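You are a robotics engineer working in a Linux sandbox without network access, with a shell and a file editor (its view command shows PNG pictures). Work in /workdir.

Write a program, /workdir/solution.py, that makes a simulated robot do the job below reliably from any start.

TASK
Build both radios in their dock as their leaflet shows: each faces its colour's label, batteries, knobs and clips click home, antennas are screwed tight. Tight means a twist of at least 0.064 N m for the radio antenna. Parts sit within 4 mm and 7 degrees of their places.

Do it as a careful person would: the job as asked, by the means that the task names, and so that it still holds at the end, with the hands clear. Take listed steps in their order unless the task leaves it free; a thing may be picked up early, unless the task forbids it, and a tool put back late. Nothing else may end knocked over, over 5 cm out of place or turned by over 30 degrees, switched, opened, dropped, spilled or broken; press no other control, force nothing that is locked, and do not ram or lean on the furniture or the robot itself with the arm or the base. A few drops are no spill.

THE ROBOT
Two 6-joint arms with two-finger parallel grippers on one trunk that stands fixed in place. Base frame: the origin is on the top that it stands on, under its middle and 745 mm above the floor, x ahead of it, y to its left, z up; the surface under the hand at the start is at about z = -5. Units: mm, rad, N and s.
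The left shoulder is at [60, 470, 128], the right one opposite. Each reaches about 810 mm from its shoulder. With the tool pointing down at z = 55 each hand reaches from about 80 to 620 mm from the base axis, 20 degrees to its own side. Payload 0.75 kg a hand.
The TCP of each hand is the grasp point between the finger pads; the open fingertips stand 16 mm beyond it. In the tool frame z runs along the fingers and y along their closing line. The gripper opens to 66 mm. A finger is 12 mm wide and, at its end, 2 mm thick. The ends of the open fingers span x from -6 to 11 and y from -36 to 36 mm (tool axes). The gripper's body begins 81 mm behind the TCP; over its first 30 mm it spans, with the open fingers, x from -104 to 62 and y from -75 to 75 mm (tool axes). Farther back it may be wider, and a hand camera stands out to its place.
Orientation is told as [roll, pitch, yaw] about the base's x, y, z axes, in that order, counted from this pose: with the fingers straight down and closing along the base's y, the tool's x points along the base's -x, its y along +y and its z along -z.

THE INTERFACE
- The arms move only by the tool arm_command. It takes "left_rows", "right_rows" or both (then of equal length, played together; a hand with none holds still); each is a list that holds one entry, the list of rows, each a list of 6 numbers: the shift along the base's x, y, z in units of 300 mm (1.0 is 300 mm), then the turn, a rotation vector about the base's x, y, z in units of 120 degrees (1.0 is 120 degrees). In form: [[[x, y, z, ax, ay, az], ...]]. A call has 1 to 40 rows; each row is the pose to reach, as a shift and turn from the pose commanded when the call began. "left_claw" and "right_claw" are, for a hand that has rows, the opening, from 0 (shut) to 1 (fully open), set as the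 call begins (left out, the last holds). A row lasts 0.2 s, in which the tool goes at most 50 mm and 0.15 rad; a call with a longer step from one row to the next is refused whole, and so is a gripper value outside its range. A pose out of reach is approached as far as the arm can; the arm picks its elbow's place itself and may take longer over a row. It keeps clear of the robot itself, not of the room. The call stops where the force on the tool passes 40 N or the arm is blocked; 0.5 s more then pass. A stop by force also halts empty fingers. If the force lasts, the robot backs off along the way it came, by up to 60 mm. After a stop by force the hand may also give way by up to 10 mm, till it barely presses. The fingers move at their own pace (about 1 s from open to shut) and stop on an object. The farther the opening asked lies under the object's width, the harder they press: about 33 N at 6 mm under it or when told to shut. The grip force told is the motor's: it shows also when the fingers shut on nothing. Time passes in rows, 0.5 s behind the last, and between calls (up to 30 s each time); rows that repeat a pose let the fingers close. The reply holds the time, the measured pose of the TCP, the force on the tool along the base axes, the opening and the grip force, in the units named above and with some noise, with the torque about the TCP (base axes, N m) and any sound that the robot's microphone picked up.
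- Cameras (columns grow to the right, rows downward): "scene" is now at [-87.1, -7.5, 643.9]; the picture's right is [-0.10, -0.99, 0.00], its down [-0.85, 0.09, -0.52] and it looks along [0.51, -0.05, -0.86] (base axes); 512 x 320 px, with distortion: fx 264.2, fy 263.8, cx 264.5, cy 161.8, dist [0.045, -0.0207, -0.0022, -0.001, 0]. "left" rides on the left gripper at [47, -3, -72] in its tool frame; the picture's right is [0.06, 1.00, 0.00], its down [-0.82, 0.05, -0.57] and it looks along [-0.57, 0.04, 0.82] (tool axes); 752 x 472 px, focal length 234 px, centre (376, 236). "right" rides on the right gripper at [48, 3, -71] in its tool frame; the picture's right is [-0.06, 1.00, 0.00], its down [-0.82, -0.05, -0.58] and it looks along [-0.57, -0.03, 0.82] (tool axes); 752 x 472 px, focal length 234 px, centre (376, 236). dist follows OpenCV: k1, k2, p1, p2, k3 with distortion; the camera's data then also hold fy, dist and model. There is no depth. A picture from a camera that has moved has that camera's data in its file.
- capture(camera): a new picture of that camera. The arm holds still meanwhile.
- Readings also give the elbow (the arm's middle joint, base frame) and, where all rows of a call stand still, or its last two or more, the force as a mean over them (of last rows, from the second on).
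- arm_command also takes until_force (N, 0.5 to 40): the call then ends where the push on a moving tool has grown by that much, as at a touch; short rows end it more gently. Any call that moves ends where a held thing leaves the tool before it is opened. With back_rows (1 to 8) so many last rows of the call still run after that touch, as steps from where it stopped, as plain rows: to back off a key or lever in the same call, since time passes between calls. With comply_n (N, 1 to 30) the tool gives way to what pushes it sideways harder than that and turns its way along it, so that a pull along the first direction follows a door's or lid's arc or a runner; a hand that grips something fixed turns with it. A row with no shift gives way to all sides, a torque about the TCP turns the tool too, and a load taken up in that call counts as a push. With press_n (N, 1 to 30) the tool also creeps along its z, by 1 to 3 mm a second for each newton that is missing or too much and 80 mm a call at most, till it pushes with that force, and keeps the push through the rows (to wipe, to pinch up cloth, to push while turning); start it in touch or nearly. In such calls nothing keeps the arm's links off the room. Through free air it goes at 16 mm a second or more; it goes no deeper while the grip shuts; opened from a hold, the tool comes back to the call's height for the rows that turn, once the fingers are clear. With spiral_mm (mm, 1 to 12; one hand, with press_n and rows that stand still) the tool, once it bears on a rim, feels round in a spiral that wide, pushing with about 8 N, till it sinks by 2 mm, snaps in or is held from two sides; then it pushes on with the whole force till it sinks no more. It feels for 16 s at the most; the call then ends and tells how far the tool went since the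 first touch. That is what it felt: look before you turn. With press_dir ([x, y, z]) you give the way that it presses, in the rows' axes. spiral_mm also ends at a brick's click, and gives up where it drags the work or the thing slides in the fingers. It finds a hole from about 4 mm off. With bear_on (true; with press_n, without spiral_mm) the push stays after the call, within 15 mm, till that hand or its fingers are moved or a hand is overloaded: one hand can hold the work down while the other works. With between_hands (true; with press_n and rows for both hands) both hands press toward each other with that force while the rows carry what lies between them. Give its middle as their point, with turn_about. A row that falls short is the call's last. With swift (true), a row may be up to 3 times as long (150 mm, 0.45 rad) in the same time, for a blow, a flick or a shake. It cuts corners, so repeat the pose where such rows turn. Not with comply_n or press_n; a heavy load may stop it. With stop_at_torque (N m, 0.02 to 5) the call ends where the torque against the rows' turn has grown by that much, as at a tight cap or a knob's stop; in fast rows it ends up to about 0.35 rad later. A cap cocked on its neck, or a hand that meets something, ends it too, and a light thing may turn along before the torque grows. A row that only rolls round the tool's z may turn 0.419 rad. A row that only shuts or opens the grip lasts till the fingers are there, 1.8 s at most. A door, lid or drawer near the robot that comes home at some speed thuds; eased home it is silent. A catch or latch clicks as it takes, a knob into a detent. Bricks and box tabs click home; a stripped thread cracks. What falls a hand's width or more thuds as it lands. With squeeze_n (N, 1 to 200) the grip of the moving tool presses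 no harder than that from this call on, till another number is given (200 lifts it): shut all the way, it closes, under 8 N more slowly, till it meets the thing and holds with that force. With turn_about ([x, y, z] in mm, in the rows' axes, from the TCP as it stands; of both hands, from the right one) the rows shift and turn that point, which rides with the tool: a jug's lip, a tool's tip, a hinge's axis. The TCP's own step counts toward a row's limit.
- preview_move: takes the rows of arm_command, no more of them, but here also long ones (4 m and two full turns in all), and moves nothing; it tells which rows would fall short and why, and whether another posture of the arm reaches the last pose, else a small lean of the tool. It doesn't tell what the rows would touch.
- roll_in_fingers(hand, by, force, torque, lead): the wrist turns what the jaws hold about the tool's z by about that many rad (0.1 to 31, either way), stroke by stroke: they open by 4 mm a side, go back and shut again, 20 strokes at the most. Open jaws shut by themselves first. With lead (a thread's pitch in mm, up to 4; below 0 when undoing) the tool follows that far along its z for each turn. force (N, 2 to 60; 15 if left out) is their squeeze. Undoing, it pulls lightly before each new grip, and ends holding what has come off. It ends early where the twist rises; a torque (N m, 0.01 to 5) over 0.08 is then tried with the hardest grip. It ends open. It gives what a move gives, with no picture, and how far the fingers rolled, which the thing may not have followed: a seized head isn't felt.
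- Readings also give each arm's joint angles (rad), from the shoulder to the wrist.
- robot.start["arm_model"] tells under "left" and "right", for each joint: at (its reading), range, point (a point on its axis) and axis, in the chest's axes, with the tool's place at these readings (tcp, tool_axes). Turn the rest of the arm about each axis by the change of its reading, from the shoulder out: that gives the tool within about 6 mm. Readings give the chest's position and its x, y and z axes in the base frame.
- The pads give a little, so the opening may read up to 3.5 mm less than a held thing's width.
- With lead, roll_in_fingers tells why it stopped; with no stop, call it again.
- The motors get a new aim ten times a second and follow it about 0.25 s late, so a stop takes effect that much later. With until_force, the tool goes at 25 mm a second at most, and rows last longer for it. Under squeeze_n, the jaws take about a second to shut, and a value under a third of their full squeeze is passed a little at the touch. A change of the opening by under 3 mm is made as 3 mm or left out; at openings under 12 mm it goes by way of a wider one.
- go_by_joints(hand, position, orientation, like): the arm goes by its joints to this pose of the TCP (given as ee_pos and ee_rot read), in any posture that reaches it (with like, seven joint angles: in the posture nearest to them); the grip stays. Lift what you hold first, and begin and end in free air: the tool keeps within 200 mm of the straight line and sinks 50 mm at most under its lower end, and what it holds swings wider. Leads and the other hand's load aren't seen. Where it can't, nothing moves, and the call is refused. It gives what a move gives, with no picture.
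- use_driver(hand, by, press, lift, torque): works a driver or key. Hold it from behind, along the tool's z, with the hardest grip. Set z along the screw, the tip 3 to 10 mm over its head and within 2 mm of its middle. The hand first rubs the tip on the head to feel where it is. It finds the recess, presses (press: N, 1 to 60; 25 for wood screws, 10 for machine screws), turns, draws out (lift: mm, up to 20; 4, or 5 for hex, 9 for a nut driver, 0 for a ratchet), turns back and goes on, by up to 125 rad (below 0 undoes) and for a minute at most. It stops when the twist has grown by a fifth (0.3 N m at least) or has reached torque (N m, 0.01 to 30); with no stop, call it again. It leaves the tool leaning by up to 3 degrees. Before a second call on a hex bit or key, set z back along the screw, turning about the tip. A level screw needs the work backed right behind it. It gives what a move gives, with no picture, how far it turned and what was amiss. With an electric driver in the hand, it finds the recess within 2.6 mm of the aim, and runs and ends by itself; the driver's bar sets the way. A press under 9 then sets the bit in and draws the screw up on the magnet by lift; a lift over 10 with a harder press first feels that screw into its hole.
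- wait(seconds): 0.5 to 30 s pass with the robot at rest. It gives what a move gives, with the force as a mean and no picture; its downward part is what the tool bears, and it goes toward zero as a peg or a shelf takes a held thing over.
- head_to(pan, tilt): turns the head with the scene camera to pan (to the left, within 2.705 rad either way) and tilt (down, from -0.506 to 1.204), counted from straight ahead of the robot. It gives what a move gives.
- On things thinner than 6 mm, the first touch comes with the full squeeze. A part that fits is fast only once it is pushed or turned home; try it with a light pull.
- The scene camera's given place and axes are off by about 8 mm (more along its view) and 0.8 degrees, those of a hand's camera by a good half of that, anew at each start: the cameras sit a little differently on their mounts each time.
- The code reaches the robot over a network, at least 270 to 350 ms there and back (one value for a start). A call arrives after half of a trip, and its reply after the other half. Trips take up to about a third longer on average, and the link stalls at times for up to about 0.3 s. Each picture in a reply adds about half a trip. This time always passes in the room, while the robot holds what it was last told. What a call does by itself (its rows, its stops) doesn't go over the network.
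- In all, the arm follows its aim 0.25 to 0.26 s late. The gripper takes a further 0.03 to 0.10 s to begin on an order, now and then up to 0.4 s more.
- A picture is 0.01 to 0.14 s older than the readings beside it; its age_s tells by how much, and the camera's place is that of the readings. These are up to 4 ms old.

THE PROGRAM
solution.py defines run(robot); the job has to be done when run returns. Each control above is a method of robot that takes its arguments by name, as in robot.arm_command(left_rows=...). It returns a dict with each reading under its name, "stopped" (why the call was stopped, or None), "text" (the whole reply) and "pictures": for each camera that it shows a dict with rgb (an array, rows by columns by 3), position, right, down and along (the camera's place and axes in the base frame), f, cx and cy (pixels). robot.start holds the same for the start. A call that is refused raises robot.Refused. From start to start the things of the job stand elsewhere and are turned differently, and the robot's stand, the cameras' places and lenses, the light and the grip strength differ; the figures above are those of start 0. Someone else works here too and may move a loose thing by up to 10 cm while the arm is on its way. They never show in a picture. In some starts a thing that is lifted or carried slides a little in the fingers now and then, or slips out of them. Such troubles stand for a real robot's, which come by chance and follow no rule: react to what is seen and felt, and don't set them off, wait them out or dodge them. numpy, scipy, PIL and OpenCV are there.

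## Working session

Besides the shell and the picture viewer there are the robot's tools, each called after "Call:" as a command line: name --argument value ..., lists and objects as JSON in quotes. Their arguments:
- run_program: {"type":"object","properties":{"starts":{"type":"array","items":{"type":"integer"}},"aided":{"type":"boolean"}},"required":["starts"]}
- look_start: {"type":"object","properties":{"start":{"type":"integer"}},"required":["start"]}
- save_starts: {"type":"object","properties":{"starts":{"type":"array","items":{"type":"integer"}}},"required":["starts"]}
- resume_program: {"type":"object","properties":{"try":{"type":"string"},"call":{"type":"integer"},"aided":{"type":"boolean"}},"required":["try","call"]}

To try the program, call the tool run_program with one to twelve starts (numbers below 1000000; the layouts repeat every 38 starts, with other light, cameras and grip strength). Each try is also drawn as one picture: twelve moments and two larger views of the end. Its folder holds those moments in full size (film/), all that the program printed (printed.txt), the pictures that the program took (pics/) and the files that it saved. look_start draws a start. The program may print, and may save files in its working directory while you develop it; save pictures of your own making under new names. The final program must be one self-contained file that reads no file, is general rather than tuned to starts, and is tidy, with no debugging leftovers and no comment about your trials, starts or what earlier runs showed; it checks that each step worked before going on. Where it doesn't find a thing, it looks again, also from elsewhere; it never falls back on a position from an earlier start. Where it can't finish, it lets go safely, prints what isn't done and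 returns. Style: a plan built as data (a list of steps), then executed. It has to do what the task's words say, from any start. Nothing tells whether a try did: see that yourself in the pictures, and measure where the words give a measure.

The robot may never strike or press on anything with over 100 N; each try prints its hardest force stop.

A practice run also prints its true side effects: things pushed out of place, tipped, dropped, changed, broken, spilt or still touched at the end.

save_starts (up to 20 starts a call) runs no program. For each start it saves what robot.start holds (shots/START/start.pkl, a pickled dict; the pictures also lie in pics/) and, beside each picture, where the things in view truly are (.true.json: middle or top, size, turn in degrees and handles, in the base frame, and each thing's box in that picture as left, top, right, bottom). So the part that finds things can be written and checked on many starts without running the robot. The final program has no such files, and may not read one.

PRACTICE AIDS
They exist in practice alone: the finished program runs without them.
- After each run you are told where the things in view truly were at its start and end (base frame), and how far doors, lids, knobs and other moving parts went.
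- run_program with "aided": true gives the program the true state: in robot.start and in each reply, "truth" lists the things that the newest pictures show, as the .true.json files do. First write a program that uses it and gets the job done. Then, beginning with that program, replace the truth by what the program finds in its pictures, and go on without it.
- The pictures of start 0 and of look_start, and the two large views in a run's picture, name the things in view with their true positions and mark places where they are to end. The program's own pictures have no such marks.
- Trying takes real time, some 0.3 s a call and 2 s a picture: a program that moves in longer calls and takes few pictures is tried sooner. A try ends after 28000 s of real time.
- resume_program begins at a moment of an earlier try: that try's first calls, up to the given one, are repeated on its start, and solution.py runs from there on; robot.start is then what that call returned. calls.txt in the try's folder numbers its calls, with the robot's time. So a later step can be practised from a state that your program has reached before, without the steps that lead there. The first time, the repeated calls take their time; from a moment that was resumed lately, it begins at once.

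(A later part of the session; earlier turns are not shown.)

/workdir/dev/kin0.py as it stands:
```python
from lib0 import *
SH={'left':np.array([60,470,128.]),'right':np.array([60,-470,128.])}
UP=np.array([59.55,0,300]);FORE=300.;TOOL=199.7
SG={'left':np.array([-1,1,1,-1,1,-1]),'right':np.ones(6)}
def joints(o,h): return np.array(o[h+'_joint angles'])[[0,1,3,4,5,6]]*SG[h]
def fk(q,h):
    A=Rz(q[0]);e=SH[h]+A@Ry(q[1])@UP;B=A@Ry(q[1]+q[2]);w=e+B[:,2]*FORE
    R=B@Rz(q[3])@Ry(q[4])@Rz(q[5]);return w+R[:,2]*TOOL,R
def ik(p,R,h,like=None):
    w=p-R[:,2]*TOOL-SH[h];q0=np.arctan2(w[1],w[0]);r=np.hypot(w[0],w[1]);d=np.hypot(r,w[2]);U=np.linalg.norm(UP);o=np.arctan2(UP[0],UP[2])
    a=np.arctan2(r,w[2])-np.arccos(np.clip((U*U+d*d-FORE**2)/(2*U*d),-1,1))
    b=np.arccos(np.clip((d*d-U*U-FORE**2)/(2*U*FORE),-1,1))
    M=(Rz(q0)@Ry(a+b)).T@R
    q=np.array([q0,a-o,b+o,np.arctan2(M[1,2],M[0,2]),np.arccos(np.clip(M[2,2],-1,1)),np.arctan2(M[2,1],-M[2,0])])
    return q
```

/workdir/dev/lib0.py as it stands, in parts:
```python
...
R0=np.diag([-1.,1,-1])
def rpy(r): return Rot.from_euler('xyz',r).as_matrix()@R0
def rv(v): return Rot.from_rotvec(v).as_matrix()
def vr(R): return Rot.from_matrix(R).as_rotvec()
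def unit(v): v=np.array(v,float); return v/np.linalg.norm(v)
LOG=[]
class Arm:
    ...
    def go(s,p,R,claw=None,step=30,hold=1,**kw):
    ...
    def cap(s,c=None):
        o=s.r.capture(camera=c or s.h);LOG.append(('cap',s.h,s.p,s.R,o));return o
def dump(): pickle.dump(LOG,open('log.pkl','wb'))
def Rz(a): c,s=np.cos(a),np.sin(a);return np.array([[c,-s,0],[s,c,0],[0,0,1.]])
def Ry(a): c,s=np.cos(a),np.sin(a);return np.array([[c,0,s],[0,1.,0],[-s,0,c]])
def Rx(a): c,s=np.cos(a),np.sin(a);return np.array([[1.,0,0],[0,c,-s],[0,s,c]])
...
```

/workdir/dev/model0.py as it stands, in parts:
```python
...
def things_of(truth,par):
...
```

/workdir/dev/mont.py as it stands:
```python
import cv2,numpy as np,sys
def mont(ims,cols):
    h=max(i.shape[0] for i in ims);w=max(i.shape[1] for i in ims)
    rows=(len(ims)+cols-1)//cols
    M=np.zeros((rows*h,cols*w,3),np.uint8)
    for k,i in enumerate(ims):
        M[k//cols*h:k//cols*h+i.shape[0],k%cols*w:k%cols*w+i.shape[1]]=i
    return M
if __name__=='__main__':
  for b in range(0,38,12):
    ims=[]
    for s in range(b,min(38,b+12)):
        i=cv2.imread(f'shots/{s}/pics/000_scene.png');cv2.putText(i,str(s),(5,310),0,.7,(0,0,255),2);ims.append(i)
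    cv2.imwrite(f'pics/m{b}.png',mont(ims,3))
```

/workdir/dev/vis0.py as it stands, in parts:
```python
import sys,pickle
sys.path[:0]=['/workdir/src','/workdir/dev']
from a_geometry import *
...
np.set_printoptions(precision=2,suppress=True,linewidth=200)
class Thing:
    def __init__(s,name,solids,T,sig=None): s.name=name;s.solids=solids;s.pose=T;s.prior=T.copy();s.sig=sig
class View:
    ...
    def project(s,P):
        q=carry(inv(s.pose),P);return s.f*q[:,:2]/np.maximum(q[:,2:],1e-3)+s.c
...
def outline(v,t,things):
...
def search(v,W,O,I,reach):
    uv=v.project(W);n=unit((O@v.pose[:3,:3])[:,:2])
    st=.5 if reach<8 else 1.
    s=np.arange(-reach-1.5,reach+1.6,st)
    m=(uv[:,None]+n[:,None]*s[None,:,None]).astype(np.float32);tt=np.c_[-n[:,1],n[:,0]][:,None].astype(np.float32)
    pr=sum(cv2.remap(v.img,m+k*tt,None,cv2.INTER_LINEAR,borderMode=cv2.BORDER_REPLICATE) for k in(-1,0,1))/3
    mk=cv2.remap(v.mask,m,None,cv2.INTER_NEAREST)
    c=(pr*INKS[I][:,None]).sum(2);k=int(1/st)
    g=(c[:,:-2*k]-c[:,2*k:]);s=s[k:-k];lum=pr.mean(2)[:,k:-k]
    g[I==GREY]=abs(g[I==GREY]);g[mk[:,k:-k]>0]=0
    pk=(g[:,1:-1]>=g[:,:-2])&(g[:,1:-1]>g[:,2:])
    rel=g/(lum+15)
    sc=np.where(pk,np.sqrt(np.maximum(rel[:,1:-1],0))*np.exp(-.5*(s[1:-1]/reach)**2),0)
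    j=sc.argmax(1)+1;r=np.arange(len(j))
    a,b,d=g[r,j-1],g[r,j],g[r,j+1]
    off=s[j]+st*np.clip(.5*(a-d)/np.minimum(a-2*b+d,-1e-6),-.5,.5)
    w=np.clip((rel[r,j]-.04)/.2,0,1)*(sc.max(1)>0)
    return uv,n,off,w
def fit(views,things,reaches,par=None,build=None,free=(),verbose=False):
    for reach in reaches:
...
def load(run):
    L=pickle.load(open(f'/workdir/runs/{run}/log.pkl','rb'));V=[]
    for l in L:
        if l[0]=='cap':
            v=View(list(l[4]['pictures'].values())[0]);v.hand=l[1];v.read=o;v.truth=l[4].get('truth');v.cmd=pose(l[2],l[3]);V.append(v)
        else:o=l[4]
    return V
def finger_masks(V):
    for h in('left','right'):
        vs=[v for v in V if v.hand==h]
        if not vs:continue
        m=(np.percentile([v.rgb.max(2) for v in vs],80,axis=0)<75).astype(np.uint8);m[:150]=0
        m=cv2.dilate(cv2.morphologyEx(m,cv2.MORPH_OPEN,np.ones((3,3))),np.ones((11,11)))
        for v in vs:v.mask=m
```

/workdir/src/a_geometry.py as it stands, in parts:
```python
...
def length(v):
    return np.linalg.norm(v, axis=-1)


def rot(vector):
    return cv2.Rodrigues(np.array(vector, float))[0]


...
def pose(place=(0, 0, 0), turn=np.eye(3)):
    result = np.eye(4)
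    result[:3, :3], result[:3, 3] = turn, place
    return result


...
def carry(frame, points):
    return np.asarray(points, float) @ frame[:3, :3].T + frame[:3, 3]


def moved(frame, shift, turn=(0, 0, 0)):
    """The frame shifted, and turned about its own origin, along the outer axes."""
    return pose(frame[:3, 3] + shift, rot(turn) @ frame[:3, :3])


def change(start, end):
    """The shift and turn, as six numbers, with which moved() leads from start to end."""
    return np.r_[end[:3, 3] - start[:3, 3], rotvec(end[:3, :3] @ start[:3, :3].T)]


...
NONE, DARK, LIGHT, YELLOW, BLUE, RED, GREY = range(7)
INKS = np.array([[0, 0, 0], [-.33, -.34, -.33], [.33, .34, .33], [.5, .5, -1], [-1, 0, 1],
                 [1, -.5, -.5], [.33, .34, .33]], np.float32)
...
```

View /workdir/pics/a.png

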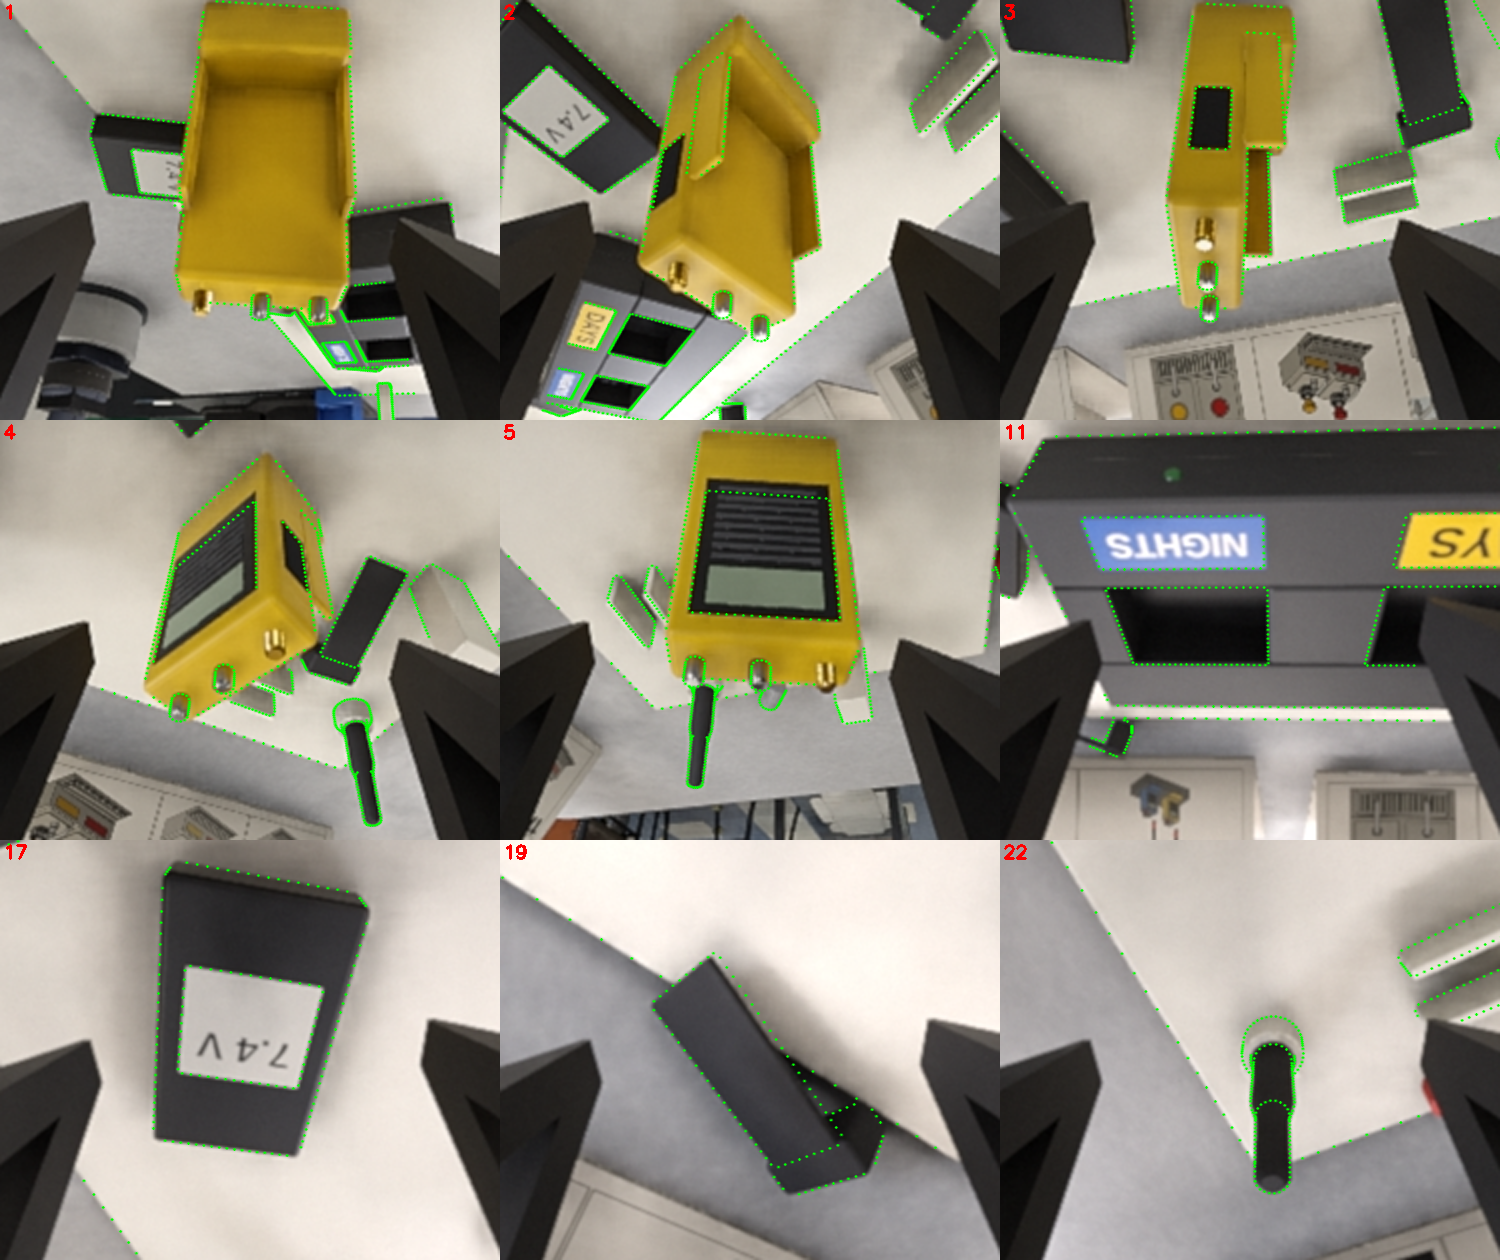

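```bash
cd /workdir; cat >> dev/kin0.py <<'E'
LO=np.array([-3.05,-1.81,.035,-3.05,-1.83,-3.05]);HI=np.array([3.05,1.22,3.1,3.05,2.199,3.05])
def play(s,path,claw=None,hold=1,**kw):
    path=list(path);path+=path[-1:]*hold
    while path:
        part,path=path[:40],path[40:]
        rows=[list(np.r_[(p-s.p)/300,vr(R@s.R.T)/np.radians(120)]) for p,R in part]
        a={s.h+'_rows':[rows]}
        if claw is not None:a[s.h+'_claw']=claw
        o=s.r.arm_command(**a,**kw);s.p,s.R=part[-1]
        LOG.append(('go',s.h,s.p,s.R,o,part))
        if o['stopped']:print('STOP',o['stopped'])
    return o
def goq(s,q,**kw):
    q0=ik(s.p,s.R,s.h)
    n=1
    while True:
        P=[fk(q0+(q-q0)*k/n,s.h) for k in range(n+1)]
        if all(np.linalg.norm(a[0]-b[0])<40 and np.linalg.norm(vr(a[1]@b[1].T))<.14 for a,b in zip(P,P[1:])):break
        n+=1
    return play(s,P[1:],**kw)
E
mk(){ cat dev/lib0.py; grep -v "^from lib0" dev/kin0.py; }; mk > solution.py; cat >> solution.py <<'E'
def run(robot):
    R=Arm(robot,'right');L=Arm(robot,'left');rng=np.random.default_rng(int(abs(robot.start['left_ee_pos'][0])))
    LOG.append(('start','left',0,0,robot.start))
    try:
        for A,s in((R,-1),(L,1)):A.go([300,s*400,280],R0,claw=1)
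        R.cap('scene')
        c=np.array([t for t in LOG[-1][4]['truth'] if 'dock' in t['name']][0]['centre'])
        for A,s in((R,-1),(L,1)):
            k=0
            while k<16:
                Rm=Rz(rng.uniform(-3.14,3.14))@Ry(rng.uniform(-.5,.9))@Rx(rng.uniform(-.6,.6))@R0
                d=unit(-A.cp+[15,rng.uniform(-15,15),0]);p=c-Rm@(d*rng.uniform(230,370)+A.cp)
                q=ik(p,Rm,A.h)
                if p[2]<165 or p[0]>380 or (p-Rm[:,2]*200)[0]>430 or (p-Rm[:,2]*200)[0]<130 or (q<LO+.1).any() or (q>HI-.1).any() or q[4]<.5 or q[2]<.6 or abs(q[3])>1.5:continue
                k+=1
                A.go(A.p+[0,0,40],A.R,hold=0)
                goq(A,ik(p+[0,0,40],Rm,A.h),hold=0)
                A.go(p,Rm,hold=2);A.cap()
                if k%4==0:
                    for j in range(3):
                        A.go(A.p+rng.normal(size=3)*6,rv(rng.normal(size=3)*.02)@A.R,hold=2);A.cap()
            A.go([300,s*400,280],A.R);goq(A,ik(A.p,R0,A.h))
    finally: dump()
E
sed -i "s/^        print(s.h,'go'.*/        if o['stopped']:print('STOP',o['stopped'])/" solution.py dev/lib0.py
```

```text
(no output)
```

Call:
run_program --starts '[2,4,29]' --aided true

```text
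start 2: the program crashed; ended at 4 s after 3 calls; force stops 0; side effects: none; picture: runs/006_start2/film.png
truly, at the start (base frame, mm): yellow radio body middle [289.0, 203.0, 61.0], turned -27.0 degrees; blue radio body middle [155.0, -353.0, 61.0], turned 8.0 degrees; battery pack middle [215.0, 166.0, 10.0], turned 59.0 degrees; grey channel knob middle [345.0, 349.0, 9.0], turned 141.0 degrees; red volume knob middle [191.0, 296.0, 1.0], turned 44.0 degrees; belt clip middle [315.0, 276.0, 6.0], turned 90.0 degrees; radio antenna middle [382.0, 318.0, 45.0], turned -95.0 degrees; battery pack middle [240.0, -175.0, 10.0], turned -31.0 degrees; grey channel knob middle [196.0, -29.0, 9.0], turned -127.0 degrees; red volume knob middle [373.0, -319.0, 11.0], turned -33.0 degrees; belt clip middle [404.0, -183.0, 4.0], turned 159.0 degrees; radio antenna middle [322.0, -370.0, 45.0], turned -95.0 degrees; radio leaflet middle [558.0, -287.0, 125.0], turned -93.0 degrees; sauce pump leaflet middle [614.0, 177.0, 125.0], turned -95.0 degrees
truly, at the end (base frame, mm): yellow radio body middle [289.0, 203.0, 61.0], turned -27.0 degrees; blue radio body middle [155.0, -353.0, 61.0], turned 8.0 degrees; battery pack middle [215.0, 166.0, 10.0], turned 59.0 degrees; grey channel knob middle [345.0, 349.0, 9.0], turned 141.0 degrees; red volume knob middle [191.0, 296.0, 1.0], turned 44.0 degrees; belt clip middle [315.0, 276.0, 6.0], turned 90.0 degrees; radio antenna middle [382.0, 318.0, 45.0], turned -95.0 degrees; battery pack middle [240.0, -175.0, 10.0], turned -31.0 degrees; grey channel knob middle [196.0, -29.0, 9.0], turned -127.0 degrees; red volume knob middle [373.0, -319.0, 11.0], turned -33.0 degrees; belt clip middle [404.0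, -183.0, 4.0], turned 159.0 degrees; radio antenna middle [322.0, -370.0, 45.0], turned -95.0 degrees; radio leaflet middle [558.0, -287.0, 125.0], turned -93.0 degrees; sauce pump leaflet middle [614.0, 177.0, 125.0], turned -95.0 degrees
Traceback (most recent call last):
  File "solution.py", line 90, in run
    c=np.array([t for t in LOG[-1][4]['truth'] if 'dock' in t['name']][0]['centre'])
               ~~~~~~~~~~~~~~~~~~~~~~~~~~~~~~~~~~~~~~~~~~~~~~~~~~~~~~~^^^
IndexError: list index out of range

start 4: the program crashed; ended at 4 s after 3 calls; force stops 0; side effects: none; picture: runs/006_start4/film.png
truly, at the start (base frame, mm): yellow radio body middle [248.0, 362.0, 67.0], turned -161.0 degrees; blue radio body middle [158.0, -188.0, 67.0], turned 90.0 degrees; battery pack middle [259.0, 235.0, 16.0], turned 98.0 degrees; grey channel knob middle [331.0, 248.0, 16.0], turned 162.0 degrees; red volume knob middle [430.0, 290.0, 17.0], turned -135.0 degrees; belt clip middle [212.0, 297.0, 6.0], turned -86.0 degrees; radio antenna middle [388.0, 328.0, 51.0], turned -96.0 degrees; battery pack middle [162.0, -353.0, 16.0], turned -139.0 degrees; grey channel knob middle [151.0, -40.0, 6.0], turned -176.0 degrees; red volume knob middle [233.0, -132.0, 17.0], turned -122.0 degrees; belt clip middle [345.0, -221.0, 12.0], turned 112.0 degrees; radio antenna middle [320.0, -359.0, 51.0], turned -96.0 degrees; radio leaflet middle [534.0, -320.0, 131.0], turned -104.0 degrees
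truly, at the end (base frame, mm): yellow radio body middle [248.0, 362.0, 67.0], turned -161.0 degrees; blue radio body middle [158.0, -188.0, 67.0], turned 90.0 degrees; battery pack middle [259.0, 235.0, 16.0], turned 98.0 degrees; grey channel knob middle [331.0, 248.0, 16.0], turned 162.0 degrees; red volume knob middle [430.0, 290.0, 17.0], turned -135.0 degrees; belt clip middle [212.0, 297.0, 6.0], turned -86.0 degrees; radio antenna middle [388.0, 328.0, 51.0], turned -96.0 degrees; battery pack middle [162.0, -353.0, 16.0], turned -139.0 degrees; grey channel knob middle [151.0, -40.0, 6.0], turned -176.0 degrees; red volume knob middle [233.0, -132.0, 17.0], turned -122.0 degrees; belt clip middle [345.0, -221.0, 12.0], turned 112.0 degrees; radio antenna middle [320.0, -359.0, 51.0], turned -96.0 degrees; radio leaflet middle [534.0, -320.0, 131.0], turned -104.0 degrees; sauce pump leaflet middle [619.0, 184.0, 131.0], turned -96.0 degrees
Traceback (most recent call last):
  File "solution.py", line 90, in run
    c=np.array([t for t in LOG[-1][4]['truth'] if 'dock' in t['name']][0]['centre'])
               ~~~~~~~~~~~~~~~~~~~~~~~~~~~~~~~~~~~~~~~~~~~~~~~~~~~~~~~^^^
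IndexError: list index out of range

start 29: the program crashed; ended at 4 s after 3 calls; force stops 0; side effects: none; picture: runs/006_start29/film.png
truly, at the start (base frame, mm): yellow radio body middle [280.0, 262.0, 62.0], turned 50.0 degrees; blue radio body middle [206.0, -150.0, 62.0], turned 167.0 degrees; battery pack middle [366.0, 222.0, 11.0], turned -24.0 degrees; grey channel knob middle [156.0, 137.0, 10.0], turned -152.0 degrees; red volume knob middle [117.0, 141.0, 1.0], turned -144.0 degrees; belt clip middle [165.0, 202.0, 6.0], turned -118.0 degrees; radio antenna middle [348.0, 332.0, 45.0], turned -101.0 degrees; battery pack middle [108.0, -47.0, 11.0], turned -5.0 degrees; grey channel knob middle [174.0, -286.0, 10.0], turned -36.0 degrees; red volume knob middle [255.0, -177.0, 11.0], turned -108.0 degrees; belt clip middle [147.0, -341.0, 6.0], turned 84.0 degrees; radio antenna middle [214.0, -344.0, 45.0], turned -101.0 degrees; radio leaflet middle [423.0, -312.0, 125.0], turned -103.0 degrees; sauce pump leaflet middle [564.0, 167.0, 125.0], turned -101.0 degrees
truly, at the end (base frame, mm): yellow radio body middle [280.0, 262.0, 62.0], turned 50.0 degrees; blue radio body middle [206.0, -150.0, 62.0], turned 167.0 degrees; battery pack middle [366.0, 222.0, 11.0], turned -24.0 degrees; grey channel knob middle [156.0, 137.0, 10.0], turned -152.0 degrees; red volume knob middle [117.0, 141.0, 1.0], turned -144.0 degrees; belt clip middle [165.0, 202.0, 6.0], turned -118.0 degrees; radio antenna middle [348.0, 332.0, 45.0], turned -101.0 degrees; battery pack middle [108.0, -47.0, 11.0], turned -5.0 degrees; grey channel knob middle [174.0, -286.0, 10.0], turned -36.0 degrees; red volume knob middle [255.0, -177.0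, 11.0], turned -108.0 degrees; belt clip middle [147.0, -341.0, 6.0], turned 84.0 degrees; radio antenna middle [214.0, -344.0, 45.0], turned -101.0 degrees; radio leaflet middle [423.0, -312.0, 125.0], turned -103.0 degrees; sauce pump leaflet middle [564.0, 167.0, 125.0], turned -101.0 degrees
Traceback (most recent call last):
  File "solution.py", line 90, in run
    c=np.array([t for t in LOG[-1][4]['truth'] if 'dock' in t['name']][0]['centre'])
               ~~~~~~~~~~~~~~~~~~~~~~~~~~~~~~~~~~~~~~~~~~~~~~~~~~~~~~~^^^
IndexError: list index out of range
```

```bash
cd /workdir; python3 - <<'E'
s=open('solution.py').read()
s=s.replace("""c=np.array([t for t in LOG[-1][4]['truth'] if 'dock' in t['name']][0]['centre'])""","""c=np.mean([t['centre'] for t in LOG[-1][4]['truth'] if 'antenna' in t['name']],0)-[70,0,20]""")
open('solution.py','w').write(s)
E
```

```text
(no output)
```

Call:
run_program --starts '[2,4,22]' --aided true

```text
start 2: the program ran to its end; ended at 311 s after 183 calls; force stops 0; side effects: none; picture: runs/007_start2/film.png
truly, at the start (base frame, mm): yellow radio body middle [289.0, 203.0, 61.0], turned -27.0 degrees; blue radio body middle [155.0, -353.0, 61.0], turned 8.0 degrees; battery pack middle [215.0, 166.0, 10.0], turned 59.0 degrees; grey channel knob middle [345.0, 349.0, 9.0], turned 141.0 degrees; red volume knob middle [191.0, 296.0, 1.0], turned 44.0 degrees; belt clip middle [315.0, 276.0, 6.0], turned 90.0 degrees; radio antenna middle [382.0, 318.0, 45.0], turned -95.0 degrees; battery pack middle [240.0, -175.0, 10.0], turned -31.0 degrees; grey channel knob middle [196.0, -29.0, 9.0], turned -127.0 degrees; red volume knob middle [373.0, -319.0, 11.0], turned -33.0 degrees; belt clip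 middle [404.0, -183.0, 4.0], turned 159.0 degrees; radio antenna middle [322.0, -370.0, 45.0], turned -95.0 degrees; radio leaflet middle [558.0, -287.0, 125.0], turned -93.0 degrees; sauce pump leaflet middle [614.0, 177.0, 125.0], turned -95.0 degrees
truly, at the end (base frame, mm): yellow radio body middle [289.0, 203.0, 61.0], turned -27.0 degrees; blue radio body middle [155.0, -353.0, 61.0], turned 8.0 degrees; battery pack middle [215.0, 166.0, 10.0], turned 59.0 degrees; grey channel knob middle [345.0, 349.0, 9.0], turned 141.0 degrees; red volume knob middle [191.0, 296.0, 1.0], turned 44.0 degrees; belt clip middle [315.0, 276.0, 6.0], turned 90.0 degrees; radio antenna middle [382.0, 318.0, 45.0], turned -95.0 degrees; battery pack middle [240.0, -175.0, 10.0], turned -31.0 degrees; grey channel knob middle [196.0, -29.0, 9.0], turned -127.0 degrees; red volume knob middle [373.0, -319.0, 11.0], turned -33.0 degrees; belt clip middle [404.0, -183.0, 4.0], turned 159.0 degrees; radio antenna middle [322.0, -370.0, 45.0], turned -95.0 degrees; radio leaflet middle [558.0, -287.0, 125.0], turned -93.0 degrees; sauce pump leaflet middle [614.0, 177.0, 125.0], turned -95.0 degrees

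start 4: the program ran to its end; ended at 322 s after 185 calls; force stops 0; side effects: none; picture: runs/007_start4/film.png
truly, at the start (base frame, mm): yellow radio body middle [248.0, 362.0, 67.0], turned -161.0 degrees; blue radio body middle [158.0, -188.0, 67.0], turned 90.0 degrees; battery pack middle [259.0, 235.0, 16.0], turned 98.0 degrees; grey channel knob middle [331.0, 248.0, 16.0], turned 162.0 degrees; red volume knob middle [430.0, 290.0, 17.0], turned -135.0 degrees; belt clip middle [212.0, 297.0, 6.0], turned -86.0 degrees; radio antenna middle [388.0, 328.0, 51.0], turned -96.0 degrees; battery pack middle [162.0, -353.0, 16.0], turned -139.0 degrees; grey channel knob middle [151.0, -40.0, 6.0], turned -176.0 degrees; red volume knob middle [233.0, -132.0, 17.0], turned -122.0 degrees; belt clip middle [345.0, -221.0, 12.0], turned 112.0 degrees; radio antenna middle [320.0, -359.0, 51.0], turned -96.0 degrees; radio leaflet middle [534.0, -320.0, 131.0], turned -104.0 degrees
truly, at the end (base frame, mm): yellow radio body middle [248.0, 362.0, 67.0], turned -161.0 degrees; blue radio body middle [158.0, -188.0, 67.0], turned 90.0 degrees; battery pack middle [259.0, 235.0, 16.0], turned 98.0 degrees; grey channel knob middle [331.0, 248.0, 16.0], turned 162.0 degrees; belt clip middle [212.0, 297.0, 6.0], turned -86.0 degrees; radio antenna middle [388.0, 328.0, 51.0], turned -96.0 degrees; battery pack middle [162.0, -353.0, 16.0], turned -139.0 degrees; grey channel knob middle [151.0, -40.0, 6.0], turned -176.0 degrees; red volume knob middle [233.0, -132.0, 17.0], turned -122.0 degrees; belt clip middle [345.0, -221.0, 12.0], turned 112.0 degrees; radio antenna middle [320.0, -359.0, 51.0], turned -96.0 degrees; twin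 radio dock middle [284.0, -8.0, 29.0], turned -96.0 degrees; radio leaflet middle [534.0, -320.0, 131.0], turned -104.0 degrees; white parts board middle [294.0, -9.0, 34.0], turned -96.0 degrees; sauce pump leaflet middle [619.0, 184.0, 131.0], turned -96.0 degrees

start 22: the program ran to its end; ended at 323 s after 184 calls; force stops 0; side effects: none; picture: runs/007_start22/film.png
truly, at the start (base frame, mm): yellow radio body middle [248.0, 118.0, 67.0], turned 85.0 degrees; blue radio body middle [267.0, -171.0, 67.0], turned 175.0 degrees; battery pack middle [217.0, 234.0, 16.0], turned 88.0 degrees; grey channel knob middle [466.0, 16.0, 5.0], turned 12.0 degrees; red volume knob middle [173.0, 278.0, 5.0], turned 93.0 degrees; belt clip middle [337.0, 156.0, 11.0], turned -109.0 degrees; radio antenna middle [369.0, 328.0, 50.0], turned -85.0 degrees; battery pack middle [278.0, -238.0, 16.0], turned -176.0 degrees; grey channel knob middle [464.0, -328.0, 15.0], turned -7.0 degrees; red volume knob middle [364.0, -267.0, 16.0], turned 63.0 degrees; belt clip middle [255.0, -395.0, 7.0], turned 70.0 degrees; radio antenna middle [423.0, -360.0, 50.0], turned -85.0 degrees; twin radio dock middle [326.0, -21.0, 29.0], turned -85.0 degrees; white parts board middle [336.0, -21.0, 34.0], turned -85.0 degrees; sauce pump leaflet middle [621.0, 228.0, 130.0], turned -85.0 degrees
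truly, at the end (base frame, mm): yellow radio body middle [248.0, 118.0, 67.0], turned 85.0 degrees; blue radio body middle [267.0, -171.0, 67.0], turned 175.0 degrees; battery pack middle [217.0, 234.0, 16.0], turned 88.0 degrees; grey channel knob middle [466.0, 16.0, 5.0], turned 12.0 degrees; red volume knob middle [173.0, 278.0, 5.0], turned 93.0 degrees; belt clip middle [337.0, 156.0, 11.0], turned -109.0 degrees; radio antenna middle [369.0, 328.0, 50.0], turned -85.0 degrees; battery pack middle [278.0, -238.0, 16.0], turned -176.0 degrees; grey channel knob middle [464.0, -328.0, 15.0], turned -7.0 degrees; red volume knob middle [364.0, -267.0, 16.0], turned 63.0 degrees; belt clip middle [255.0, -395.0, 7.0], turned 70.0 degrees; radio antenna middle [423.0, -360.0, 50.0], turned -85.0 degrees; twin radio dock middle [326.0, -21.0, 29.0], turned -85.0 degrees; white parts board middle [336.0, -21.0, 34.0], turned -85.0 degrees; radio leaflet middle [661.0, -268.0, 130.0], turned -86.0 degrees; sauce pump leaflet middle [621.0, 228.0, 130.0], turned -85.0 degrees
```

```bash
cd /workdir; cat >> dev/vis0.py <<'E'
def coarse(v,things,pivot,sig,rng=np.random.default_rng(0)):
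    W=[];O=[];I=[]
    for t in things:
        idx,P,o,i=outline(v,t,things);W.append(carry(t.pose,P));O.append(o@t.pose[:3,:3].T);I.append(i)
    W=np.vstack(W);O=np.vstack(O);I=np.concatenate(I);k=np.flatnonzero((I!=GREY)&(length(W-v.pose[:3,3])<520));k=rng.permutation(k)[:500];W,O,I=W[k],O[k],I[k]
    n=unit((O@v.pose[:3,:3])[:,:2]);mu=np.zeros(6);C=np.diag(sig**2)
    for d in (7,7,5,5,4,3,2):
        im=cv2.GaussianBlur(v.img,(0,0),d*.6);x=rng.multivariate_normal(mu,C,600)
        Rm=Rotation.from_rotvec(x[:,3:]).as_matrix()
        Wk=(W-pivot-x[:,None,:3])@Rm+pivot
        uv=v.project(Wk.reshape(-1,3)).reshape(600,-1,2)
        g=lambda m:cv2.remap(im,m.astype('f4'),None,1,borderMode=cv2.BORDER_REPLICATE)
        s=((g(uv-n*d)-g(uv+n*d))*INKS[I]).sum(2);s=(np.tanh(s/60)*(cv2.remap(v.mask,uv.astype('f4'),None,0)==0)).mean(1)
        e=x[np.argsort(-s)[:30]];mu=e.mean(0);C=np.cov(e.T)*1.3
    R=rot(mu[3:]);v.pose=pose(pivot+mu[:3]+R@(v.pose[:3,3]-pivot),R@v.pose[:3,:3]);return s.max()
E
python3 - <<'E'
s=open('/workdir/dev/vis0.py').read()
s=s.replace("""    a,b,d=g[r,j-1],g[r,j],g[r,j+1]
    off=s[j]+st*np.clip(.5*(a-d)/np.minimum(a-2*b+d,-1e-6),-.5,.5)
""","""    a,b,d=g[r,j-1],g[r,j],g[r,j+1]
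    off=s[j]+st*np.clip(.5*(a-d)/np.minimum(a-2*b+d,-1e-6),-.5,.5)
    L=pr.mean(2);li,lo=L[r,np.maximum(j-k,0)],L[r,np.minimum(j+3*k,L.shape[1]-1)]
    off+=BIAS[0]*(lo-li)/(lo+li+1)
""").replace("class Thing","BIAS=[0.]\nclass Thing")
open('/workdir/dev/vis0.py','w').write(s)
E
cat > /tmp/t.py <<'E'
import sys;sys.path.insert(0,'/workdir/dev')
from model0 import *
_,_,par=pickle.load(open('/tmp/vt2.pkl','rb'));par.update(body_s0=39,ant_r0=7.5)
for st in (2,4,22):
    V=load(f'007_start{st}');tr=V[0].truth;V=V[1:];finger_masks(V)
    if not any('dock' in t['name'] for t in tr):tr=tr+[[t for v in V for t in v.truth if 'dock' in t['name']][0]]
    T=things_of(tr,par)
    an=sorted([t['centre'] for t in tr if 'antenna' in t['name']],key=lambda c:c[1])
    for t in T:
        t.sig=None
        if t.name=='dock':t.pose[:3,:3]=rot(Z*np.arctan2(an[0][1]-an[1][1],an[0][0]-an[1][0]));t.prior=t.pose.copy();t.sig0=np.r_[.3,.3,.3,1e-4,1e-4,1e-3]
    for k,v in enumerate(V):
        v.sig=np.r_[[10]*3,[.08]*3]
        s=coarse(v,T,np.array(v.read[v.hand+'_ee_pos']),np.r_[[6]*3,[.04]*3])
        fit([v],T,[6,4,3,2,2])
    for t in T:t.sig=t.sig0*(3 if t.name in('clip','grey') else 1)
    fit(V,T,[3,2,2],verbose=True)
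    for v in V:del v.img
    pickle.dump((V,T),open(f'/tmp/cal{st}.pkl','wb'))
    if st==4:
      for k,v in enumerate(V):print(k,v.hand[0],change(v.prior,v.pose)*[1,1,1,57,57,57])
E
export OMP_NUM_THREADS=1 OPENBLAS_NUM_THREADS=1; time python3 /tmp/t.py
```

```text
3 71637 0.30377696454524994
2 70122 0.2518695294857025
2 70139 0.24019233882427216
3 64714 0.2745046839118004
2 63609 0.21142318844795227
2 63572 0.20336034148931503
0 r [ 1.4   1.7   1.33 -2.19 -2.78  0.95]
1 r [-2.06 12.05  1.19 -2.98 -3.78  3.37]
2 r [ 1.1   7.93 -0.8  -3.11 -3.3   2.3 ]
3 r [-4.94 10.33 -8.45 -3.12 -3.49  1.3 ]
4 r [-5.45 10.38 -8.44 -3.15 -3.54  1.48]
5 r [-5.04 10.94 -8.58 -3.13 -3.46  1.2 ]
6 r [-5.29 10.72 -8.5  -3.07 -3.48  1.14]
7 r [ 1.35 10.05  1.1  -3.21 -3.47  3.58]
8 r [-5.13  2.7  -9.45 -2.32 -3.55  1.97]
9 r [-7.94  5.29 -9.37 -2.59 -4.06  3.18]
10 r [-5.71  7.89 -7.8  -2.86 -3.76  2.05]
11 r [-5.51  8.12 -7.43 -2.86 -3.75  2.02]
12 r [-5.5   7.94 -7.38 -2.86 -3.8   2.25]
13 r [-5.04  7.97 -7.08 -2.84 -3.82  1.98]
14 r [ 1.01  4.47  2.8  -2.46 -3.06  0.68]
15 r [-7.49  8.93 -8.85 -3.19 -3.68  2.72]
16 r [-5.11  2.7  -9.66 -2.66 -3.74  2.48]
17 r [ -7.26   4.62 -10.3   -2.77  -3.18   2.17]
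18 r [ -7.24   4.42 -10.03  -2.81  -3.21   2.24]
19 r [ -7.4    4.25 -10.19  -2.78  -3.28   2.36]
20 r [ -7.43   4.13 -10.34  -2.82  -3.27   2.39]
21 r [-1.06 -0.26 -6.15 -2.75 -2.73  2.29]
22 r [ 1.38  0.01 -5.67 -3.34 -2.01  3.69]
23 r [ 1.57  5.58  5.16 -2.17 -3.47  1.36]
24 r [-4.75  4.24 -7.4  -1.82 -4.06  1.62]
25 r [-5.08  4.21 -7.73 -1.86 -4.16  1.74]
26 r [-5.29  4.35 -7.76 -1.93 -4.19  1.93]
27 r [-5.07  4.06 -7.81 -1.94 -4.14  1.88]
28 l [-3.34  0.18  3.36  0.4  -2.76 -1.66]
29 l [-2.98 -4.22  4.46  0.57 -1.96 -2.64]
30 l [ 0.75  2.58  3.67  1.32 -2.03 -2.54]
31 l [-2.79 -2.25  5.91  1.06 -2.31 -2.64]
32 l [-2.72 -2.17  5.57  1.01 -2.28 -2.66]
33 l [-2.67 -2.17  5.77  0.95 -2.35 -2.59]
34 l [-2.56 -2.23  5.57  0.96 -2.27 -2.67]
35 l [ 0.67  2.57  5.26  1.06 -0.47 -2.6 ]
36 l [-4.19  1.01  1.57 -0.2  -1.88 -2.01]
37 l [ 2.86  0.68  4.14  1.03 -2.31 -1.95]
38 l [ 0.7  -2.32  3.97  0.36 -2.63 -1.65]
39 l [ 1.06 -2.56  3.8   0.28 -2.54 -1.74]
40 l [ 1.22 -2.79  3.76  0.34 -2.57 -1.76]
41 l [ 1.28 -2.3   3.71  0.28 -2.49 -1.74]
42 l [-3.59  0.67  1.76 -0.2  -1.9  -1.99]
43 l [ 2.59  0.65  4.18  0.88 -1.86 -2.3 ]
44 l [ 1.28  0.83  3.79  0.66 -1.06 -2.55]
45 l [ 0.26  3.28  1.28  0.21 -1.48 -2.41]
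46 l [ 0.29  3.17  1.66  0.19 -1.42 -2.35]
47 l [-0.29  3.36  1.45  0.22 -1.52 -2.38]
48 l [-0.24  3.48  1.16  0.22 -1.54 -2.38]
49 l [-3.32  0.89  1.72 -0.12 -1.39 -2.31]
50 l [-0.37 -1.14  2.64  0.13 -2.6  -1.28]
51 l [-0.73 -2.24  5.93  0.6  -2.58 -2.04]
52 l [ 0.14 -3.81  5.08  0.55 -2.23 -2.35]
53 l [ 0.45 -3.45  4.99  0.48 -2.25 -2.36]
54 l [-0.08 -3.7   5.28  0.59 -2.19 -2.41]
55 l [ 0.23 -3.65  5.12  0.55 -2.16 -2.38]
3 71886 0.2867845818400383
2 70587 0.24891914427280426
2 70557 0.2403601109981537
real	1m22.288s
user	1m22.937s
sys	0m1.933s
```

```bash
cd /workdir; cat > /tmp/t.py <<'E'
import sys;sys.path.insert(0,'/workdir/dev')
from model0 import *
import kin0
from scipy.optimize import least_squares
def jac(q,h):
    T=pose(*kin0.fk(q,h));return np.array([change(T,pose(*kin0.fk(q+1e-5*e,h)))/1e-5 for e in np.eye(6)]).T
for st in (2,4,22):
  V,T=pickle.load(open(f'/tmp/cal{st}.pkl','rb'))
  for h in('right','left'):
    vs=[v for v in V if v.hand==h]
    Rd=[pose(v.read[h+'_ee_pos'],kin0.rpy(v.read[h+'_ee_rot'])) for v in vs]
    M=inv(Rd[0])@vs[0].prior;M=moved(M,*np.mean([change(M,inv(r)@v.prior) for r,v in zip(Rd,vs)],0).reshape(2,3))
    Rd=[v.prior@inv(M) for v in vs]
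    Q=np.array([kin0.ik(r[:3,3],r[:3,:3],h) for r in Rd]);QC=np.array([kin0.ik(v.cmd[:3,3],v.cmd[:3,:3],h) for v in vs])
    J=[jac(q,h) for q in Q];E=Q-QC
    def res(x,use):
        out=[]
        for r,v,q,j,e in zip(Rd,vs,Q,J,E):
            dq=np.zeros(6)
            if 'o' in use:dq+=x[12:18]/500
            if 'b' in use:dq+=x[18:24]*e/10
            if 'g' in use:dq+=x[24:30]*j[2]/300/500
            d=j@dq+x[6:12]*[1,1,1,.002,.002,.002]*[*[('s' in use)]*3,*[('r' in use)]*3]
            if 'p' in use:d[3:]+=x[30:39].reshape(3,3)@(r[:3,3]-[300,0,200])/100/500
            Mm=moved(M,x[:3],x[3:6]/500)
            out.append(change(moved(r,d[:3],d[3:]),v.pose@inv(Mm))*[1,1,1,300,300,300])
        return np.r_[np.ravel(out),x*.02]
    for use in('sr','o','sro','srob','srobg','srobp'):
        s=least_squares(res,np.zeros(39),args=(use,),loss='soft_l1');r=s.fun[:-39].reshape(-1,6)
        print(st,h,use,np.sqrt(np.median(r**2,0))*1.48*[1,1,1,.19,.19,.19])
        if use=='srob':print('   mount',s.x[:3],s.x[3:6]*.115,'shift',s.x[6:9],'rot',s.x[9:12]*.115,'\n   off',s.x[12:18]*.115,'b',s.x[18:24]/10)
E
export OMP_NUM_THREADS=1 OPENBLAS_NUM_THREADS=1; time python3 /tmp/t.py
```

```text
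2 right sr [0.69 0.46 1.04 0.18 0.37 0.57]
2 right o [0.48 1.18 1.13 0.06 0.08 0.08]
2 right sro [0.18 0.14 0.28 0.03 0.05 0.01]
2 right srob [0.22 0.13 0.28 0.03 0.06 0.02]
   mount [-3.08 -1.78  1.59] [ 0.15 -0.33 -0.59] shift [ 6.   -0.52  1.65] rot [-0.09 -0.49  0.02] 
   off [ 0.02  0.52 -0.07  0.23  1.8  -0.94] b [0.02 0.01 0.   0.01 0.   0.  ]
2 right srobg [0.2  0.12 0.25 0.02 0.06 0.02]
2 right srobp [0.2  0.13 0.23 0.02 0.05 0.02]
2 left sr [0.91 0.85 2.42 0.16 0.24 0.49]
2 left o [0.49 0.56 0.59 0.07 0.08 0.04]
2 left sro [0.23 0.09 0.15 0.02 0.04 0.02]
2 left srob [0.22 0.07 0.16 0.02 0.04 0.02]
   mount [ 4.48  1.21 -4.3 ] [ 0.19 -0.11 -0.3 ] shift [ 1.77 -1.08 -0.82] rot [0.13 0.12 0.01] 
   off [-0.46  0.   -0.23  1.5   0.73  0.03] b [ 0. -0. -0. -0. -0.  0.]
2 left srobg [0.24 0.09 0.15 0.02 0.04 0.02]
2 left srobp [0.24 0.11 0.16 0.02 0.03 0.01]
4 right sr [0.92 1.13 5.64 0.28 0.29 0.62]
4 right o [0.54 0.45 0.47 0.06 0.1  0.04]
4 right sro [0.25 0.21 0.25 0.03 0.05 0.02]
4 right srob [0.27 0.18 0.28 0.03 0.05 0.02]
   mount [2.52 0.23 3.16] [-0.29 -0.16  0.98] shift [ 1.47  2.4  -1.14] rot [-0.17  0.15 -0.12] 
   off [ 1.5   0.21 -0.45 -4.27  0.65 -2.15] b [ 0.02  0.01 -0.    0.01 -0.01  0.01]
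4 right srobg [0.22 0.18 0.16 0.02 0.04 0.02]
4 right srobp [0.16 0.19 0.21 0.03 0.03 0.02]
4 left sr [0.91 0.41 1.49 0.08 0.09 0.3 ]
4 left o [0.4  0.47 0.4  0.08 0.06 0.09]
4 left sro [0.23 0.24 0.2  0.02 0.06 0.02]
4 left srob [0.23 0.25 0.22 0.03 0.05 0.03]
   mount [ 3.72 -1.41 -3.3 ] [0.18 0.29 0.77] shift [-0.46 -0.74  1.49] rot [ 0.23 -0.15 -0.16] 
   off [-0.28 -0.05  0.45  0.9  -0.76  1.44] b [-0.02 -0.01 -0.02 -0.04 -0.03 -0.04]
4 left srobg [0.23 0.28 0.25 0.04 0.04 0.02]
4 left srobp [0.2  0.24 0.22 0.03 0.03 0.02]
22 right sr [3.78 2.28 6.15 0.71 0.39 0.69]
22 right o [1.03 0.56 0.77 0.15 0.21 0.09]
22 right sro [0.35 0.4  0.45 0.07 0.08 0.04]
22 right srob [0.29 0.42 0.4  0.07 0.07 0.03]
   mount [-2.91  1.97  2.03] [ 0.18  0.47 -0.96] shift [ 3.13 -5.5   1.54] rot [-0.03 -0.2   0.01] 
   off [-1.59 -0.24  0.26  5.89  0.04 -1.59] b [-0.01 -0.01 -0.   -0.01 -0.01 -0.  ]
22 right srobg [0.21 0.26 0.28 0.06 0.08 0.03]
22 right srobp [0.23 0.33 0.4  0.03 0.05 0.03]
22 left sr [0.53 0.53 1.2  0.14 0.28 0.56]
22 left o [0.36 0.33 0.65 0.04 0.06 0.03]
22 left sro [0.27 0.18 0.3  0.03 0.03 0.02]
22 left srob [0.24 0.18 0.28 0.03 0.03 0.02]
   mount [-3.46  3.66  0.86] [0.18 0.05 0.18] shift [-2.23  0.21 -1.31] rot [-0.09  0.71  0.27] 
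   off [-0.4  -0.32 -0.17  0.76 -0.97  0.68] b [-0.01  0.01 -0.02  0.01  0.   -0.  ]
22 left srobg [0.19 0.15 0.24 0.03 0.03 0.02]
22 left srobp [0.21 0.17 0.28 0.02 0.03 0.02]
real	0m40.452s
user	0m40.034s
sys	0m0.175s
```

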